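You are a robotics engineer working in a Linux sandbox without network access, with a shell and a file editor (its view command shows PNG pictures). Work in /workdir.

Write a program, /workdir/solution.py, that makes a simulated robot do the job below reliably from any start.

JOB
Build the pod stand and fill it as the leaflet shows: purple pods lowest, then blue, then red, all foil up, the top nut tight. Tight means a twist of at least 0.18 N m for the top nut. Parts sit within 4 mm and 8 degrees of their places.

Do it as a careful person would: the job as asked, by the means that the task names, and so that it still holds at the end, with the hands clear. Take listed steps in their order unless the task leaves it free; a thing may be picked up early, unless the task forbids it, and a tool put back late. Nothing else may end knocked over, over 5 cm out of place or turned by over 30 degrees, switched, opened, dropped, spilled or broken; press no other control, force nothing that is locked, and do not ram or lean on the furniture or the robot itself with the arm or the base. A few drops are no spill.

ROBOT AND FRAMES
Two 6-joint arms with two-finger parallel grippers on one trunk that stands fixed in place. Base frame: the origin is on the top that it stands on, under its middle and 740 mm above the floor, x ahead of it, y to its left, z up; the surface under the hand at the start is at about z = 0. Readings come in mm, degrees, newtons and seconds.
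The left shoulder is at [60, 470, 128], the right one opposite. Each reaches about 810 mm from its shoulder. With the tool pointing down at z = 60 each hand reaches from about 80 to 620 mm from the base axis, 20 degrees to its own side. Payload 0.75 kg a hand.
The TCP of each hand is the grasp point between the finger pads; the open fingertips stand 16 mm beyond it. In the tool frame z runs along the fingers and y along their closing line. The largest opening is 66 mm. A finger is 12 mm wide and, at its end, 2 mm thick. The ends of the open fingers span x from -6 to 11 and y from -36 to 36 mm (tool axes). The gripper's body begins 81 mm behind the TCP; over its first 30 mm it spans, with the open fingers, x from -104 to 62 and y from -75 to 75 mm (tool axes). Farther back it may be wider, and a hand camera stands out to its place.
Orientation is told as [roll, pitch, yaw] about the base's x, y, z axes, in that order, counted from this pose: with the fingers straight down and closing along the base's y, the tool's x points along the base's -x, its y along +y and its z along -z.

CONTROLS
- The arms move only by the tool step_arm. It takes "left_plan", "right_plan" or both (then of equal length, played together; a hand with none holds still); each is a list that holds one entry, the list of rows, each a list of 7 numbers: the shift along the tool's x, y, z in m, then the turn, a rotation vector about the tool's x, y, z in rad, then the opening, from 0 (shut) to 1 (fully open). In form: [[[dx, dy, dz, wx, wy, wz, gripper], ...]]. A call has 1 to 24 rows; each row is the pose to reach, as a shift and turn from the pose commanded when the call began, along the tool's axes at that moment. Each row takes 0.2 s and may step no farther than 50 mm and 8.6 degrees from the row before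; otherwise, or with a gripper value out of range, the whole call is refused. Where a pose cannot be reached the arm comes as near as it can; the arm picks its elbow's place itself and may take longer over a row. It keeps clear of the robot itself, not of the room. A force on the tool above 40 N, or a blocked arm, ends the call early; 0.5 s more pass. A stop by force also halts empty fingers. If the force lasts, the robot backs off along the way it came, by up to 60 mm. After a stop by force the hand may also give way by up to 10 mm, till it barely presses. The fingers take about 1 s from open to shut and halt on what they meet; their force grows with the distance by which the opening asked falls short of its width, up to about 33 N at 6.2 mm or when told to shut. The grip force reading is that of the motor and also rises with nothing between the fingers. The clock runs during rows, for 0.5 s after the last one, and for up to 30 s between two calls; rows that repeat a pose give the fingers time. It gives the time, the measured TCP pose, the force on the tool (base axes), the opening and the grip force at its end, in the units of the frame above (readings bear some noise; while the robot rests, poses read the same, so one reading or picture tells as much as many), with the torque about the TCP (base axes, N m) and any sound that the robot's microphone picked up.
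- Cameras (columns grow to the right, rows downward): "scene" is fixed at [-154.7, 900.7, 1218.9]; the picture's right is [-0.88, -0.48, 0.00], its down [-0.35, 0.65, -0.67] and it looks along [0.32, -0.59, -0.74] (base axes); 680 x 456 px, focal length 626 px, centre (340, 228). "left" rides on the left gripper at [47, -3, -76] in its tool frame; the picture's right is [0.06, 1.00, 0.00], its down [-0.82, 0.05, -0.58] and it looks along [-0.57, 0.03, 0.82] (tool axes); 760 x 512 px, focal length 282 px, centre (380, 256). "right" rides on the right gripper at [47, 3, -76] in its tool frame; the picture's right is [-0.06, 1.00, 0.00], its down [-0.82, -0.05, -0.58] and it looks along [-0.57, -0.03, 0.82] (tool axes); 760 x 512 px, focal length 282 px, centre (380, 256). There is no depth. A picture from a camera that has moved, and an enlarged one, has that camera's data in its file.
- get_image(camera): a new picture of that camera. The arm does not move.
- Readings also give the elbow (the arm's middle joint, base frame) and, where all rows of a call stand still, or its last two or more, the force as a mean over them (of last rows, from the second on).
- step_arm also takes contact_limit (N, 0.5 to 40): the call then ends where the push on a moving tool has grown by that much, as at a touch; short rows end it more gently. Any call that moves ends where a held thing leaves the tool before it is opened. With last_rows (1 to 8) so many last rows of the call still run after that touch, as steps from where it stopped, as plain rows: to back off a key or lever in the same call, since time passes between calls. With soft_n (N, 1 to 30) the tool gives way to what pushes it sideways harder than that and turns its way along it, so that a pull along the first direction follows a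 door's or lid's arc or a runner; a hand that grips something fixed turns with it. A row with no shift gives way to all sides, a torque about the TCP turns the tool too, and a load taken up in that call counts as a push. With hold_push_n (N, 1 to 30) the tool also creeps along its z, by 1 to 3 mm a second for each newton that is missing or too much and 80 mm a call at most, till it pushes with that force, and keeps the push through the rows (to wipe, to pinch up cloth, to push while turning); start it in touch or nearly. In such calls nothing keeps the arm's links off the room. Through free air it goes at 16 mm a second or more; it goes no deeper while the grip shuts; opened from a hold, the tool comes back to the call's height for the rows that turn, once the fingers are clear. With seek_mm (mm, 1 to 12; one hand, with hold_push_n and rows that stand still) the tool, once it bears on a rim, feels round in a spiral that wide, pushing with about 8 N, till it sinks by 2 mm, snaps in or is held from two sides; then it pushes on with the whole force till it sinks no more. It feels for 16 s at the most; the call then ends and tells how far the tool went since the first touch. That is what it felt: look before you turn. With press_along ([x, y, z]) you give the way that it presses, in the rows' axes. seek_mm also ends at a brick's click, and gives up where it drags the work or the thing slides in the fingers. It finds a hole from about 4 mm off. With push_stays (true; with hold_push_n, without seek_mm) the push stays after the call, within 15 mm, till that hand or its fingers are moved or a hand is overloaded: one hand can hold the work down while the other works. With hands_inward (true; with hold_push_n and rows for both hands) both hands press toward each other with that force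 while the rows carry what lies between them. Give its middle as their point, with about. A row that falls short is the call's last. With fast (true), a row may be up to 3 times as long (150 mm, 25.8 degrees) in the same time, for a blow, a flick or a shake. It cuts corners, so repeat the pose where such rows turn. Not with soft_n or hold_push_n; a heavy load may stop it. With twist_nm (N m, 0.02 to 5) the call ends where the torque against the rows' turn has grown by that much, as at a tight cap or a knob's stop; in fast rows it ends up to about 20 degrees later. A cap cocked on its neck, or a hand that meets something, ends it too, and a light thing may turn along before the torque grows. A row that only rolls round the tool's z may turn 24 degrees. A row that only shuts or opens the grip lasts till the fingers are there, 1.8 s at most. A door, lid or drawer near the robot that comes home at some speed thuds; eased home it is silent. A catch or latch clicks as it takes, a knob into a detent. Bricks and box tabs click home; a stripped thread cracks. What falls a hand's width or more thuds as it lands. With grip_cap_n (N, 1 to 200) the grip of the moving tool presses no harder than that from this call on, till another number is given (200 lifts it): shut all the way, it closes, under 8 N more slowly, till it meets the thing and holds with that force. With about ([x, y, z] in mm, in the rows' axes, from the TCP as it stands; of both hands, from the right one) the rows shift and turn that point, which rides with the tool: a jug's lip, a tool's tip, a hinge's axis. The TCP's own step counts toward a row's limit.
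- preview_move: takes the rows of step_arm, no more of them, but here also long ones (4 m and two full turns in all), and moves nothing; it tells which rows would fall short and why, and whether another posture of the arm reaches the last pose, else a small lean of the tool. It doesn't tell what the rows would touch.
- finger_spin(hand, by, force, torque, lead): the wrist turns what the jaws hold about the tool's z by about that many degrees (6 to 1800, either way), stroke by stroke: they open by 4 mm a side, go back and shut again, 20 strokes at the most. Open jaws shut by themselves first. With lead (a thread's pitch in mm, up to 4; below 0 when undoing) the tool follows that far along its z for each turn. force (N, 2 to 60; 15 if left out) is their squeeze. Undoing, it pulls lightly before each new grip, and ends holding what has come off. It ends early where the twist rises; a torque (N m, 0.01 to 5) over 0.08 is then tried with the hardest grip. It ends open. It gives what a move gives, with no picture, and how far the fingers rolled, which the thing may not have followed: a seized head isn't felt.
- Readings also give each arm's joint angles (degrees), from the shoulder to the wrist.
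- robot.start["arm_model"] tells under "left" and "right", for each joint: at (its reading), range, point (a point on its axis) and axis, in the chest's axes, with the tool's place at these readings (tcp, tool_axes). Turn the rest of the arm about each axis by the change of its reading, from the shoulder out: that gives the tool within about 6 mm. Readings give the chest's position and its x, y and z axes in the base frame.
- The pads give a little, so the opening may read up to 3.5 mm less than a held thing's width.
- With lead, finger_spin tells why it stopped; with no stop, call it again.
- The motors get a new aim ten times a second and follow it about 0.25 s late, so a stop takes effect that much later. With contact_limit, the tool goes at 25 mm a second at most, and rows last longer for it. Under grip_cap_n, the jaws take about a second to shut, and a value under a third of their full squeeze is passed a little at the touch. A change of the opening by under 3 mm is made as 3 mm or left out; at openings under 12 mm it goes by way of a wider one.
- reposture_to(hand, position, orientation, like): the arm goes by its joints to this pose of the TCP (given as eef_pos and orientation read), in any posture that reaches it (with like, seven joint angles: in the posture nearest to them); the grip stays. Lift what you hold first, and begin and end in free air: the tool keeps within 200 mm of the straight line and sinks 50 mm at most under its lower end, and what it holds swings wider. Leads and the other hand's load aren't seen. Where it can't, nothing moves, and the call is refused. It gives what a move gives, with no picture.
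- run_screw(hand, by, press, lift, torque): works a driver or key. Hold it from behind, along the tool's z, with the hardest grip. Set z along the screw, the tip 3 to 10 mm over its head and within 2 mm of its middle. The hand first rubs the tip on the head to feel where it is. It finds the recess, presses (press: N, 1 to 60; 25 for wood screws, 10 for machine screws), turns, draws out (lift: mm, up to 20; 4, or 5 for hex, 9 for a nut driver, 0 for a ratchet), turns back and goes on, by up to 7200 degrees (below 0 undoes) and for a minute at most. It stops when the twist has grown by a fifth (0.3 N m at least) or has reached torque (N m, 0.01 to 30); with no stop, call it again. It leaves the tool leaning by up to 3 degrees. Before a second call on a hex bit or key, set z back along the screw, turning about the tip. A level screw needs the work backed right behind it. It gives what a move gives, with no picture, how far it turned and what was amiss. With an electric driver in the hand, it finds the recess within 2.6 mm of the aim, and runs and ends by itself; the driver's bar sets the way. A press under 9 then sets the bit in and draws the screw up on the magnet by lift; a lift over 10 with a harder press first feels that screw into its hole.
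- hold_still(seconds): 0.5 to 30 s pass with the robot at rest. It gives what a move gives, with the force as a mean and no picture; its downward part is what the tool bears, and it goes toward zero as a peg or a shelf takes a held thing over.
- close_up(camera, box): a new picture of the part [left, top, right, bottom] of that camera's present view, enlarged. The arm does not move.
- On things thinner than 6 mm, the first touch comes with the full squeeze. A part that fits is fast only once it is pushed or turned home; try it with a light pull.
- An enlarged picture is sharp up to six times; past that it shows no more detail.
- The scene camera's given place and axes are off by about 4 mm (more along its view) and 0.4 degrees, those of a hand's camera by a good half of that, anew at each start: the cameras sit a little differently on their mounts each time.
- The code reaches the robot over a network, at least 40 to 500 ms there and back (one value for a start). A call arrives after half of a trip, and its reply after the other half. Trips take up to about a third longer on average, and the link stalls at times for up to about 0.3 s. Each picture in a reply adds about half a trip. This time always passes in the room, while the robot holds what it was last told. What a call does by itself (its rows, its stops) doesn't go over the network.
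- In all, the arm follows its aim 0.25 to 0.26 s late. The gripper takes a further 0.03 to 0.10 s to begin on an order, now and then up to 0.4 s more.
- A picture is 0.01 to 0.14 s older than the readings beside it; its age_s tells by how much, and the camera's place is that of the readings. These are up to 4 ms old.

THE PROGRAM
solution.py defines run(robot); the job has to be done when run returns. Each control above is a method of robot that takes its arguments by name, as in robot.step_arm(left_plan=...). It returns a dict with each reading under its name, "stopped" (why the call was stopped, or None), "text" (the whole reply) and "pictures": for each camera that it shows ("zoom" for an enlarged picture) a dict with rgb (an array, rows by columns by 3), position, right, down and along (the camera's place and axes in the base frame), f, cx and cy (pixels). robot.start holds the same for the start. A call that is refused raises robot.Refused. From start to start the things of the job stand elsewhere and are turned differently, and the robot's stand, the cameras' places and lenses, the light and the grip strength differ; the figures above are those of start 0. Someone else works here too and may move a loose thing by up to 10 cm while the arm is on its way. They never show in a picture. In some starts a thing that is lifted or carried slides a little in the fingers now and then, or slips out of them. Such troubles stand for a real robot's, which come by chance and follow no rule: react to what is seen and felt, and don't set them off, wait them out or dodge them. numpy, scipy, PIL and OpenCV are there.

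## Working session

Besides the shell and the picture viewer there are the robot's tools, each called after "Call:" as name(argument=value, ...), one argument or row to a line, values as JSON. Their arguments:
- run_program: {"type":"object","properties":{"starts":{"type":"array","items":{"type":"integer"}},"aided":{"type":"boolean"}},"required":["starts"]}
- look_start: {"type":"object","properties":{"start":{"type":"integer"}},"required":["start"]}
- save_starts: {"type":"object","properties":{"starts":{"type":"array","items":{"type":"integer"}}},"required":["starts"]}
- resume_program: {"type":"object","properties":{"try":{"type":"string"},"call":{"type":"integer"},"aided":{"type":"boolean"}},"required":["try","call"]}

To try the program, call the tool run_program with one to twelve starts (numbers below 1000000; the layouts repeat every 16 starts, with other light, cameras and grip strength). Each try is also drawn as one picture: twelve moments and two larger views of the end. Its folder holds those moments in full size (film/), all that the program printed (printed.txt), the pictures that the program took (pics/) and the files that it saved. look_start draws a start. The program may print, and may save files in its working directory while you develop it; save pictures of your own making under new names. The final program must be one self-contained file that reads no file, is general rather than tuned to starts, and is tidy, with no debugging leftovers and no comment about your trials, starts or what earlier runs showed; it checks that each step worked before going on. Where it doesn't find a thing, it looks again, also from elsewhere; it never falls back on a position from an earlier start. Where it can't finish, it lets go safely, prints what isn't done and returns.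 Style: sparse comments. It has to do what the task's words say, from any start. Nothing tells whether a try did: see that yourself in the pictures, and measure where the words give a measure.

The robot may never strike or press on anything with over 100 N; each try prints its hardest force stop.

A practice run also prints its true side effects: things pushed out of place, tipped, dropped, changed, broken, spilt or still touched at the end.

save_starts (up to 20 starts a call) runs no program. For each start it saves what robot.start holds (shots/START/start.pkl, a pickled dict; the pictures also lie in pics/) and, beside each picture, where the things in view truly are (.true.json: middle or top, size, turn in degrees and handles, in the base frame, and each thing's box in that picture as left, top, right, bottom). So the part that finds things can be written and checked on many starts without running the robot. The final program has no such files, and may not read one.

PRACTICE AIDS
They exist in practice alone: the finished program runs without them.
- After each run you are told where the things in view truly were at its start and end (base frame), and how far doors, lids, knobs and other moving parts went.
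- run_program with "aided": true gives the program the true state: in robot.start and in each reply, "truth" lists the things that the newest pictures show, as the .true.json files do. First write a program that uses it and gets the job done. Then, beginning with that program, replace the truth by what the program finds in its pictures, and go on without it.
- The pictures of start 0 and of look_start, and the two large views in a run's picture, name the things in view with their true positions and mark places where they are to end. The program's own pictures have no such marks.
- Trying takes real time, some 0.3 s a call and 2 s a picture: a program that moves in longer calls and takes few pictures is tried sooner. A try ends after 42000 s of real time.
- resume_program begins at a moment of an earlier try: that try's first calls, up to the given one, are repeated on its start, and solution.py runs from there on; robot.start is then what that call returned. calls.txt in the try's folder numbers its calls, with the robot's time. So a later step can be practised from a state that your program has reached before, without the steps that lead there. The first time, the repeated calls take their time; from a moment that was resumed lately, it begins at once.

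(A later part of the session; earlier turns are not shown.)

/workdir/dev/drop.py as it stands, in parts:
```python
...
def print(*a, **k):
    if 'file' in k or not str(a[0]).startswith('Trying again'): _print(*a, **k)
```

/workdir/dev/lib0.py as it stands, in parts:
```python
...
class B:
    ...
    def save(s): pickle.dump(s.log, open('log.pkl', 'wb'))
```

Call:
run_program(
  starts=[37,38,39,40,41,42,43,44],
)

```text
start 37: the program ran to its end; ended at 1601 s after 691 calls; force stops 0; side effects: none; picture: runs/048_start37/film.png
truly, at the start (base frame, mm): pod tier middle [246.0, 213.0, 7.0], turned -68.0 degrees; ristretto coffee pod middle [166.0, -126.0, 14.0], turned 3.0 degrees; ristretto coffee pod middle [272.0, -157.0, 14.0], turned -154.0 degrees; ristretto coffee pod middle [388.0, -280.0, 14.0], turned -96.0 degrees; ristretto coffee pod middle [325.0, -498.0, 14.0], turned 81.0 degrees; post middle [473.0, 10.0, 37.0], turned 164.0 degrees; pod tier middle [265.0, 443.0, 7.0], turned 14.0 degrees; lungo coffee pod middle [327.0, -362.0, 14.0], turned -69.0 degrees; lungo coffee pod middle [505.0, -302.0, 14.0], turned -18.0 degrees; lungo coffee pod middle [581.0, 85.0, 14.0], turned 98.0 degrees; lungo coffee pod middle [240.0, -389.0, 14.0], turned -69.0 degrees; post middle [183.0, 68.0, 37.0], turned -27.0 degrees; pod tier middle [562.0, 201.0, 7.0], turned -92.0 degrees; decaf coffee pod middle [478.0, 79.0, 14.0], turned -13.0 degrees; decaf coffee pod middle [131.0, -235.0, 14.0], turned -42.0 degrees; decaf coffee pod middle [220.0, -271.0, 14.0], turned -5.0 degrees
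truly, at the end (base frame, mm): pod tier middle [345.0, 20.0, 81.0], turned -2.0 degrees; ristretto coffee pod middle [345.0, -28.0, 34.0], turned 34.0 degrees; ristretto coffee pod middle [346.0, 68.0, 34.0], turned -110.0 degrees; ristretto coffee pod middle [297.0, 19.0, 34.0], turned -22.0 degrees; ristretto coffee pod middle [393.0, 20.0, 34.0], turned 171.0 degrees; post middle [345.0, 20.0, 67.0], turned -180.0 degrees; pod tier middle [345.0, 20.0, 139.0], turned 2.0 degrees; lungo coffee pod middle [298.0, 22.0, 91.0], turned 19.0 degrees; lungo coffee pod middle [346.0, 68.0, 92.0], turned 24.0 degrees; lungo coffee pod middle [343.0, -27.0, 92.0], turned 66.0 degrees; lungo coffee pod middle [393.0, 18.0, 92.0], turned -73.0 degrees; post middle [345.0, 20.0, 125.0], turned 2.0 degrees; pod tier middle [345.0, 20.0, 23.0], turned -90.0 degrees; decaf coffee pod middle [298.0, 19.0, 149.0], turned -11.0 degrees; decaf coffee pod middle [393.0, 21.0, 150.0], turned -116.0 degrees; decaf coffee pod middle [346.0, -27.0, 150.0], turned -49.0 degrees
The stand is built and filled, and its nut is tight.

start 38: the program ran to its end; ended at 1541 s after 744 calls; force stops 0; side effects: none; picture: runs/048_start38/film.png
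truly, at the start (base frame, mm): pod tier middle [362.0, 221.0, 7.0], turned -11.0 degrees; ristretto coffee pod middle [340.0, -343.0, 14.0], turned -1.0 degrees; ristretto coffee pod middle [220.0, -86.0, 14.0], turned 32.0 degrees; ristretto coffee pod middle [473.0, -281.0, 14.0], turned -149.0 degrees; ristretto coffee pod middle [352.0, -157.0, 14.0], turned -125.0 degrees; post middle [510.0, 25.0, 37.0], turned 100.0 degrees; pod tier middle [294.0, 413.0, 7.0], turned 87.0 degrees; lungo coffee pod middle [276.0, -177.0, 14.0], turned -139.0 degrees; lungo coffee pod middle [346.0, -487.0, 14.0], turned -170.0 degrees; lungo coffee pod middle [280.0, -334.0, 14.0], turned -175.0 degrees; lungo coffee pod middle [477.0, -378.0, 14.0], turned -159.0 degrees; post middle [525.0, -150.0, 37.0], turned 21.0 degrees; pod tier middle [562.0, 190.0, 7.0], turned 87.0 degrees; decaf coffee pod middle [456.0, -33.0, 14.0], turned -2.0 degrees; decaf coffee pod middle [94.0, -265.0, 14.0], turned 154.0 degrees; decaf coffee pod middle [400.0, -356.0, 14.0], turned 104.0 degrees
truly, at the end (base frame, mm): pod tier middle [345.0, 20.0, 81.0], turned -2.0 degrees; ristretto coffee pod middle [298.0, 20.0, 34.0], turned 76.0 degrees; ristretto coffee pod middle [392.0, 20.0, 34.0], turned -13.0 degrees; ristretto coffee pod middle [345.0, -27.0, 34.0], turned -119.0 degrees; ristretto coffee pod middle [344.0, 69.0, 34.0], turned -137.0 degrees; post middle [345.0, 20.0, 67.0], turned 90.0 degrees; pod tier middle [345.0, 20.0, 139.0], turned 3.0 degrees; lungo coffee pod middle [346.0, 67.0, 92.0], turned -158.0 degrees; lungo coffee pod middle [297.0, 22.0, 92.0], turned 169.0 degrees; lungo coffee pod middle [343.0, -28.0, 92.0], turned -146.0 degrees; post middle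 [345.0, 20.0, 125.0], turned 91.0 degrees; pod tier middle [345.0, 20.0, 23.0], turned 90.0 degrees; decaf coffee pod middle [297.0, 18.0, 150.0], turned 1.0 degrees; decaf coffee pod middle [343.0, 68.0, 150.0], turned 51.0 degrees; decaf coffee pod middle [347.0, -27.0, 149.0], turned 101.0 degrees; decaf coffee pod middle [393.0, 22.0, 149.0], turned 57.0 degrees
The stand is built and filled, and its nut is tight.

start 39: the program ran to its end; ended at 1396 s after 712 calls; force stops 0; side effects: none; picture: runs/048_start39/film.png
truly, at the start (base frame, mm): pod tier middle [182.0, 219.0, 7.0], turned 6.0 degrees; ristretto coffee pod middle [477.0, -289.0, 14.0], turned -6.0 degrees; ristretto coffee pod middle [228.0, -79.0, 14.0], turned 137.0 degrees; ristretto coffee pod middle [366.0, -356.0, 14.0], turned -80.0 degrees; ristretto coffee pod middle [71.0, -267.0, 14.0], turned 151.0 degrees; post middle [126.0, 34.0, 37.0], turned -93.0 degrees; pod tier middle [377.0, 459.0, 7.0], turned 16.0 degrees; lungo coffee pod middle [241.0, -394.0, 14.0], turned 96.0 degrees; lungo coffee pod middle [240.0, -476.0, 14.0], turned 132.0 degrees; lungo coffee pod middle [470.0, -19.0, 14.0], turned 79.0 degrees; lungo coffee pod middle [388.0, -143.0, 14.0], turned -120.0 degrees; post middle [571.0, 181.0, 37.0], turned 32.0 degrees; pod tier middle [425.0, 264.0, 7.0], turned -72.0 degrees; decaf coffee pod middle [513.0, -476.0, 14.0], turned -174.0 degrees; decaf coffee pod middle [358.0, -482.0, 14.0], turned -173.0 degrees; decaf coffee pod middle [279.0, -269.0, 14.0], turned 22.0 degrees
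truly, at the end (base frame, mm): pod tier middle [345.0, 20.0, 81.0], turned 87.0 degrees; ristretto coffee pod middle [345.0, -28.0, 34.0], turned 24.0 degrees; ristretto coffee pod middle [393.0, 20.0, 34.0], turned 106.0 degrees; ristretto coffee pod middle [345.0, 69.0, 34.0], turned -80.0 degrees; ristretto coffee pod middle [297.0, 20.0, 34.0], turned 74.0 degrees; post middle [345.0, 20.0, 125.0], turned -89.0 degrees; pod tier middle [345.0, 20.0, 139.0], turned -89.0 degrees; lungo coffee pod middle [298.0, 22.0, 92.0], turned 122.0 degrees; lungo coffee pod middle [393.0, 17.0, 92.0], turned 69.0 degrees; lungo coffee pod middle [347.0, 67.0, 92.0], turned 75.0 degrees; lungo coffee pod middle [343.0, -28.0, 92.0], turned -109.0 degrees; post middle [345.0, 20.0, 67.0], turned -2.0 degrees; pod tier middle [345.0, 20.0, 23.0], turned -90.0 degrees; decaf coffee pod middle [346.0, -28.0, 150.0], turned -113.0 degrees; decaf coffee pod middle [298.0, 20.0, 150.0], turned -157.0 degrees; decaf coffee pod middle [393.0, 20.0, 149.0], turned -24.0 degrees
The stand is built and filled, and its nut is tight.

start 40: the program ran to its end; ended at 1696 s after 744 calls; force stops 0; side effects: none; picture: runs/048_start40/film.png
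truly, at the start (base frame, mm): pod tier middle [223.0, 211.0, 7.0], turned 70.0 degrees; ristretto coffee pod middle [63.0, -220.0, 14.0], turned 70.0 degrees; ristretto coffee pod middle [429.0, -304.0, 14.0], turned 140.0 degrees; ristretto coffee pod middle [394.0, -108.0, 14.0], turned 126.0 degrees; ristretto coffee pod middle [310.0, -136.0, 14.0], turned -74.0 degrees; pod tier middle [240.0, 411.0, 7.0], turned 14.0 degrees; lungo coffee pod middle [165.0, -190.0, 14.0], turned 33.0 degrees; lungo coffee pod middle [556.0, 57.0, 14.0], turned -170.0 degrees; lungo coffee pod middle [441.0, -208.0, 14.0], turned 115.0 degrees; lungo coffee pod middle [441.0, -460.0, 14.0], turned 109.0 degrees; post middle [585.0, -23.0, 37.0], turned 69.0 degrees; pod tier middle [510.0, 191.0, 7.0], turned 172.0 degrees; decaf coffee pod middle [465.0, 40.0, 14.0], turned 27.0 degrees; decaf coffee pod middle [185.0, -30.0, 14.0], turned 46.0 degrees; decaf coffee pod middle [521.0, -222.0, 14.0], turned 65.0 degrees; decaf coffee pod middle [280.0, -238.0, 14.0], turned 87.0 degrees
truly, at the end (base frame, mm): pod tier middle [345.0, 20.0, 81.0], turned 0.0 degrees; ristretto coffee pod middle [297.0, 20.0, 34.0], turned 101.0 degrees; ristretto coffee pod middle [394.0, 20.0, 34.0], turned -144.0 degrees; ristretto coffee pod middle [346.0, -28.0, 34.0], turned 143.0 degrees; ristretto coffee pod middle [346.0, 67.0, 34.0], turned -29.0 degrees; post middle [345.0, 20.0, 67.0], turned -179.0 degrees; pod tier middle [345.0, 20.0, 139.0], turned 92.0 degrees; lungo coffee pod middle [392.0, 20.0, 92.0], turned -27.0 degrees; lungo coffee pod middle [297.0, 20.0, 91.0], turned 160.0 degrees; lungo coffee pod middle [346.0, 68.0, 92.0], turned 115.0 degrees; lungo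 coffee pod middle [345.0, -28.0, 92.0], turned 124.0 degrees; post middle [345.0, 20.0, 125.0], turned 93.0 degrees; pod tier middle [345.0, 20.0, 23.0], turned -180.0 degrees; decaf coffee pod middle [344.0, 68.0, 149.0], turned 55.0 degrees; decaf coffee pod middle [297.0, 19.0, 149.0], turned 61.0 degrees; decaf coffee pod middle [346.0, -28.0, 150.0], turned 96.0 degrees
The stand is built and filled, and its nut is tight.

start 41: the program ran to its end; ended at 1422 s after 721 calls; force stops 0; side effects: none; picture: runs/048_start41/film.png
truly, at the start (base frame, mm): pod tier middle [284.0, 164.0, 7.0], turned -24.0 degrees; ristretto coffee pod middle [405.0, -138.0, 14.0], turned 87.0 degrees; ristretto coffee pod middle [492.0, -236.0, 14.0], turned 165.0 degrees; ristretto coffee pod middle [299.0, -521.0, 14.0], turned -134.0 degrees; ristretto coffee pod middle [303.0, -432.0, 14.0], turned 105.0 degrees; post middle [478.0, -80.0, 37.0], turned -112.0 degrees; pod tier middle [260.0, 392.0, 7.0], turned -55.0 degrees; lungo coffee pod middle [221.0, -471.0, 14.0], turned 157.0 degrees; lungo coffee pod middle [346.0, -204.0, 14.0], turned -49.0 degrees; lungo coffee pod middle [425.0, -241.0, 14.0], turned -10.0 degrees; lungo coffee pod middle [110.0, -136.0, 14.0], turned -160.0 degrees; post middle [563.0, -59.0, 37.0], turned 56.0 degrees; pod tier middle [539.0, 163.0, 7.0], turned -3.0 degrees; decaf coffee pod middle [152.0, -75.0, 14.0], turned 86.0 degrees; decaf coffee pod middle [414.0, -338.0, 14.0], turned -52.0 degrees; decaf coffee pod middle [460.0, -435.0, 14.0], turned 150.0 degrees
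truly, at the end (base frame, mm): pod tier middle [345.0, -29.0, 81.0], turned -1.0 degrees; ristretto coffee pod middle [297.0, -30.0, 34.0], turned 104.0 degrees; ristretto coffee pod middle [346.0, 18.0, 34.0], turned -165.0 degrees; ristretto coffee pod middle [345.0, -77.0, 34.0], turned -13.0 degrees; ristretto coffee pod middle [394.0, -30.0, 34.0], turned 93.0 degrees; post middle [345.0, -29.0, 67.0], turned -90.0 degrees; pod tier middle [345.0, -30.0, 139.0], turned -179.0 degrees; lungo coffee pod middle [392.0, -29.0, 92.0], turned -38.0 degrees; lungo coffee pod middle [297.0, -28.0, 91.0], turned 12.0 degrees; lungo coffee pod middle [345.0, 18.0, 92.0], turned 51.0 degrees; lungo coffee pod middle [344.0, -77.0, 92.0], turned 124.0 degrees; post middle [345.0, -30.0, 125.0], turned 2.0 degrees; pod tier middle [345.0, -30.0, 23.0], turned 0.0 degrees; decaf coffee pod middle [345.0, -77.0, 150.0], turned 26.0 degrees; decaf coffee pod middle [392.0, -30.0, 150.0], turned -51.0 degrees; decaf coffee pod middle [297.0, -30.0, 149.0], turned 168.0 degrees
The stand is built and filled, and its nut is tight.

start 42: the program ran to its end; ended at 1535 s after 751 calls; force stops 0; side effects: none; picture: runs/048_start42/film.png
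truly, at the start (base frame, mm): pod tier middle [154.0, 128.0, 7.0], turned -85.0 degrees; ristretto coffee pod middle [285.0, -120.0, 14.0], turned 22.0 degrees; ristretto coffee pod middle [238.0, -297.0, 14.0], turned 25.0 degrees; ristretto coffee pod middle [359.0, -263.0, 14.0], turned -20.0 degrees; post middle [599.0, 97.0, 37.0], turned 72.0 degrees; pod tier middle [238.0, 390.0, 7.0], turned 120.0 degrees; lungo coffee pod middle [486.0, -123.0, 14.0], turned -8.0 degrees; lungo coffee pod middle [350.0, -156.0, 14.0], turned 88.0 degrees; lungo coffee pod middle [217.0, -84.0, 14.0], turned -33.0 degrees; lungo coffee pod middle [286.0, -491.0, 14.0], turned 173.0 degrees; post middle [489.0, 49.0, 37.0], turned 102.0 degrees; pod tier middle [472.0, 244.0, 7.0], turned -36.0 degrees; decaf coffee pod middle [584.0, 21.0, 14.0], turned -113.0 degrees; decaf coffee pod middle [195.0, -190.0, 14.0], turned -12.0 degrees; decaf coffee pod middle [454.0, -282.0, 14.0], turned -44.0 degrees; decaf coffee pod middle [450.0, -387.0, 14.0], turned 26.0 degrees
truly, at the end (base frame, mm): pod tier middle [345.0, 20.0, 81.0], turned -2.0 degrees; ristretto coffee pod middle [393.0, 21.0, 34.0], turned 171.0 degrees; ristretto coffee pod middle [345.0, 68.0, 34.0], turned -7.0 degrees; ristretto coffee pod middle [346.0, -27.0, 34.0], turned -7.0 degrees; ristretto coffee pod middle [298.0, 19.0, 34.0], turned -32.0 degrees; post middle [345.0, 20.0, 125.0], turned 93.0 degrees; pod tier middle [345.0, 19.0, 139.0], turned 93.0 degrees; lungo coffee pod middle [346.0, 67.0, 92.0], turned 7.0 degrees; lungo coffee pod middle [297.0, 21.0, 92.0], turned 73.0 degrees; lungo coffee pod middle [343.0, -28.0, 92.0], turned -79.0 degrees; post middle [345.0, 20.0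, 67.0], turned 90.0 degrees; pod tier middle [345.0, 20.0, 23.0], turned -89.0 degrees; decaf coffee pod middle [343.0, 67.0, 150.0], turned -126.0 degrees; decaf coffee pod middle [392.0, 22.0, 150.0], turned -50.0 degrees; decaf coffee pod middle [347.0, -28.0, 150.0], turned 18.0 degrees; decaf coffee pod middle [298.0, 18.0, 150.0], turned 45.0 degrees
The stand is built and filled, and its nut is tight.

start 43: the program ran to its end; ended at 1395 s after 686 calls; force stops 0; side effects: none; picture: runs/048_start43/film.png
truly, at the start (base frame, mm): pod tier middle [265.0, 204.0, 7.0], turned 52.0 degrees; ristretto coffee pod middle [379.0, -335.0, 14.0], turned 14.0 degrees; ristretto coffee pod middle [408.0, -93.0, 14.0], turned 74.0 degrees; ristretto coffee pod middle [183.0, -263.0, 14.0], turned -143.0 degrees; ristretto coffee pod middle [526.0, -121.0, 14.0], turned 115.0 degrees; post middle [258.0, -91.0, 37.0], turned 71.0 degrees; pod tier middle [272.0, 462.0, 7.0], turned 122.0 degrees; lungo coffee pod middle [311.0, -215.0, 14.0], turned 105.0 degrees; lungo coffee pod middle [94.0, -96.0, 14.0], turned -22.0 degrees; lungo coffee pod middle [512.0, -415.0, 14.0], turned -172.0 degrees; lungo coffee pod middle [507.0, -196.0, 14.0], turned -76.0 degrees; post middle [451.0, -250.0, 37.0], turned 101.0 degrees; pod tier middle [520.0, 205.0, 7.0], turned -88.0 degrees; decaf coffee pod middle [340.0, -102.0, 14.0], turned -56.0 degrees; decaf coffee pod middle [513.0, -308.0, 14.0], turned 93.0 degrees; decaf coffee pod middle [319.0, -474.0, 14.0], turned 39.0 degrees
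truly, at the end (base frame, mm): pod tier middle [345.0, 20.0, 81.0], turned -1.0 degrees; ristretto coffee pod middle [394.0, 20.0, 34.0], turned -1.0 degrees; ristretto coffee pod middle [346.0, -27.0, 34.0], turned 90.0 degrees; ristretto coffee pod middle [297.0, 20.0, 34.0], turned 172.0 degrees; ristretto coffee pod middle [345.0, 68.0, 34.0], turned 132.0 degrees; post middle [345.0, 20.0, 125.0], turned 94.0 degrees; pod tier middle [345.0, 20.0, 139.0], turned 93.0 degrees; lungo coffee pod middle [297.0, 21.0, 92.0], turned -99.0 degrees; lungo coffee pod middle [346.0, 69.0, 92.0], turned -142.0 degrees; lungo coffee pod middle [345.0, -29.0, 92.0], turned -46.0 degrees; post middle [345.0, 20.0, 67.0], turned 91.0 degrees; pod tier middle [345.0, 20.0, 23.0], turned -90.0 degrees; decaf coffee pod middle [343.0, 67.0, 150.0], turned -83.0 degrees; decaf coffee pod middle [348.0, -27.0, 149.0], turned 141.0 degrees; decaf coffee pod middle [298.0, 17.0, 149.0], turned 57.0 degrees; decaf coffee pod middle [393.0, 22.0, 150.0], turned 136.0 degrees
The stand is built and filled, and its nut is tight.

start 44: the program ran to its end; ended at 1501 s after 738 calls; force stops 0; side effects: none; picture: runs/048_start44/film.png
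truly, at the start (base frame, mm): pod tier middle [234.0, 207.0, 7.0], turned -9.0 degrees; ristretto coffee pod middle [490.0, -13.0, 14.0], turned -31.0 degrees; ristretto coffee pod middle [385.0, -447.0, 14.0], turned -97.0 degrees; ristretto coffee pod middle [509.0, -130.0, 14.0], turned 30.0 degrees; ristretto coffee pod middle [355.0, -252.0, 14.0], turned -174.0 degrees; post middle [489.0, -203.0, 37.0], turned 22.0 degrees; pod tier middle [244.0, 436.0, 7.0], turned -149.0 degrees; lungo coffee pod middle [150.0, -321.0, 14.0], turned -11.0 degrees; lungo coffee pod middle [399.0, -320.0, 14.0], turned 41.0 degrees; lungo coffee pod middle [344.0, -171.0, 14.0], turned -47.0 degrees; post middle [418.0, 180.0, 37.0], turned 8.0 degrees; pod tier middle [543.0, 211.0, 7.0], turned -66.0 degrees; decaf coffee pod middle [525.0, 56.0, 14.0], turned 131.0 degrees; decaf coffee pod middle [267.0, -357.0, 14.0], turned -159.0 degrees; decaf coffee pod middle [162.0, -246.0, 14.0], turned -15.0 degrees; decaf coffee pod middle [134.0, 4.0, 14.0], turned 48.0 degrees
truly, at the end (base frame, mm): pod tier middle [345.0, 20.0, 81.0], turned -3.0 degrees; ristretto coffee pod middle [346.0, -28.0, 34.0], turned -46.0 degrees; ristretto coffee pod middle [345.0, 67.0, 34.0], turned 61.0 degrees; ristretto coffee pod middle [297.0, 20.0, 34.0], turned -115.0 degrees; post middle [345.0, 20.0, 125.0], turned 92.0 degrees; pod tier middle [345.0, 20.0, 139.0], turned -178.0 degrees; lungo coffee pod middle [392.0, 17.0, 92.0], turned 92.0 degrees; lungo coffee pod middle [344.0, -28.0, 92.0], turned 112.0 degrees; lungo coffee pod middle [297.0, 22.0, 92.0], turned -5.0 degrees; lungo coffee pod middle [347.0, 68.0, 92.0], turned 176.0 degrees; post middle [345.0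, 20.0, 67.0], turned 0.0 degrees; pod tier middle [345.0, 20.0, 23.0], turned -90.0 degrees; decaf coffee pod middle [298.0, 19.0, 150.0], turned 116.0 degrees; decaf coffee pod middle [393.0, 20.0, 149.0], turned -172.0 degrees; decaf coffee pod middle [343.0, 67.0, 149.0], turned -75.0 degrees; decaf coffee pod middle [346.0, -28.0, 150.0], turned 90.0 degrees
Trying again: the purple pod is no longer there.
The stand is built and filled, and its nut is tight.
```

```bash
cd /workdir && ls runs/048_start37 runs/048_start37/film; python3 -c "
from PIL import Image
print(Image.open('runs/048_start37/film.png').size)"; cat dev/fin.py | head -40
```

```text
runs/048_start37:
calls.txt
film
film.png
pics
printed.txt
solution.py

runs/048_start37/film:
00_0s.png
01_42s.png
02_83s.png
03_189s.png
04_270s.png
05_375s.png
06_525s.png
07_722s.png
08_937s.png
09_1170s.png
10_1372s.png
11_1601s.png
(1280, 1000)

# ======== dev: logs the nut's true angle while it is tightened, then probes its torque both ways (aided)
FIN = {'on': False}
def nut_state(b, arm, tag):
    m = arm.reading('moment')[2]; q = arm.q; _look(arm, carry(b.parts(NUT)[0].T, 18 * UP), 14); arm.q = q
    tr = b.robot.truth; tr = tr['things'] if isinstance(tr, dict) else tr; y = {t['name']: t['yaw'] for t in tr}
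    log(f'FIN #{b.robot.n} {tag} hand {heading_of(arm.tool()) / DEG:.1f} M {m:.2f} nut {y.get("top nut")} roof {y.get("stand roof")} stud {y.get("threaded post")} w {arm.width}')
_swing = Builder.swing
def swing_fin(self, way, angle, *a, **k):
    try: _swing(self, way, angle, *a, **k)
    except Interrupted: FIN['on'] = True; raise
    finally:
        if FIN['on']: nut_state(self, way.arm, f'{callers(1, 3)[1]} {angle / DEG:.1f} tq {k.get("twist_nm")}')
Builder.swing = swing_fin
def main(b):
    _build(b)
    for a in b.arms: b.park(a)
    log('FIN probe'); way = b.reach_nut(); b.grip_nut(way, way.heading - way.span / 2 - 15 * DEG)
    for k in range(18): b.swing(way, 2.5 * DEG, 2.5 * DEG, 0.5)
    for k in range(34): b.swing(way, -2.5 * DEG, 2.5 * DEG, 1.5)
    for k in range(26): b.swing(way, 2.5 * DEG, 2.5 * DEG, 0.5)
    way.arm.set_fingers(way.grip.taking); b.withdraw(way.arm, way.arm.tool())
```

View /workdir/runs/048_start37/film.png

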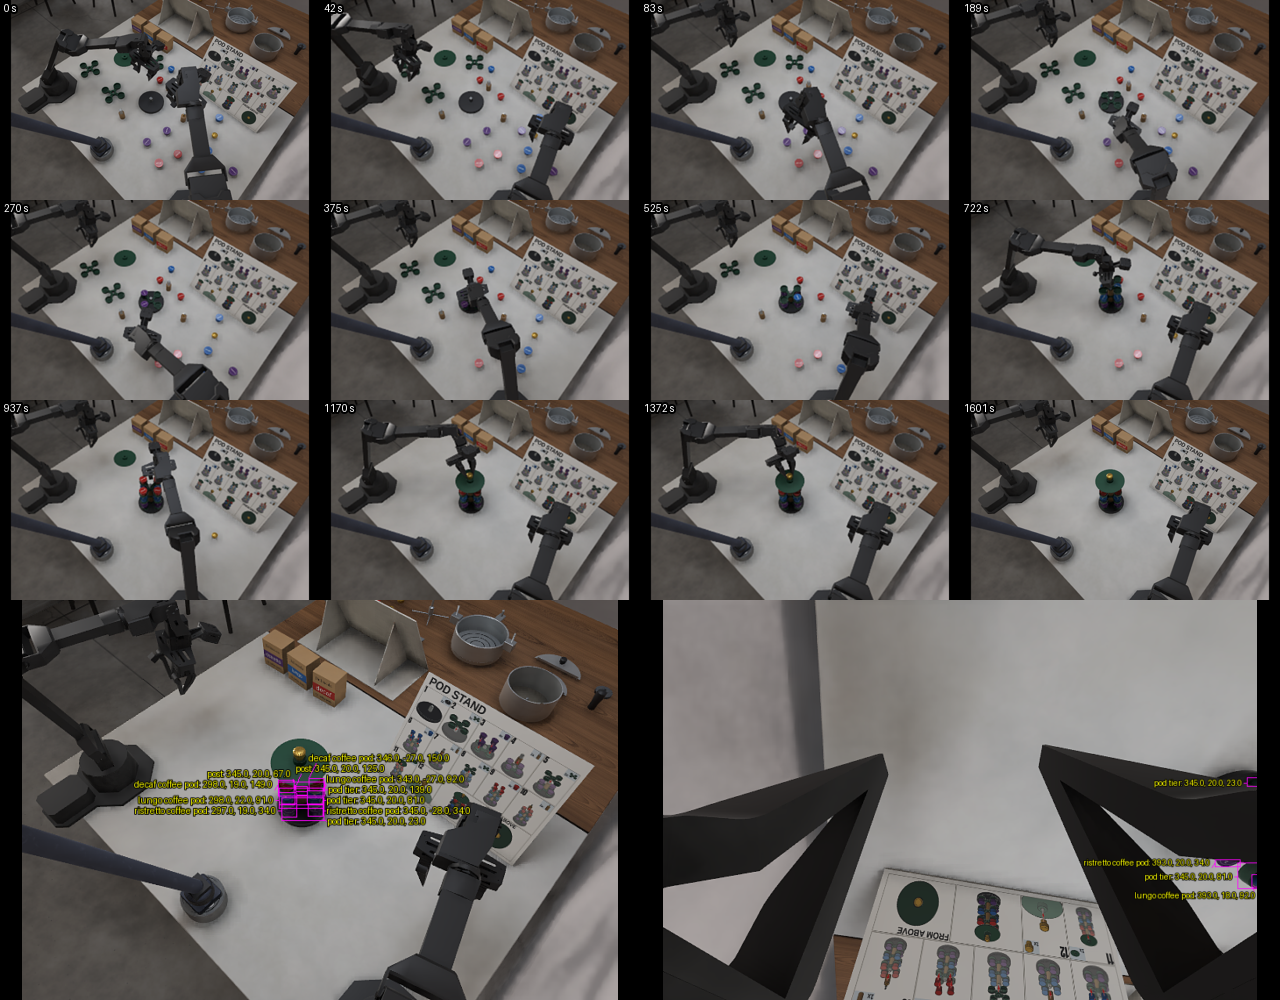

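```bash
cd /workdir && cat > dev/ends.py <<'EOF'
import sys, glob, os
from PIL import Image, ImageDraw
runs = sorted(glob.glob(f'runs/{sys.argv[1]}_start*'), key=lambda p: int(p.split('start')[1]))
W, H = 560, 380
cols = 3
out = Image.new('RGB', (W * cols, H * ((len(runs) + cols - 1) // cols)))
for i, r in enumerate(runs):
    f = sorted(glob.glob(r + '/film/11_*.png'))[-1]
    im = Image.open(f).convert('RGB')
    w, h = im.size
    im = im.resize((W, H), Image.LANCZOS)
    ImageDraw.Draw(im).text((4, 4), os.path.basename(r), fill=(255, 255, 0))
    out.paste(im, (W * (i % cols), H * (i // cols)))
out.save(sys.argv[2])
EOF
rm -f /tmp/ends48.png; python3 dev/ends.py 048 /tmp/ends48.png
```

```text
(no output)
```

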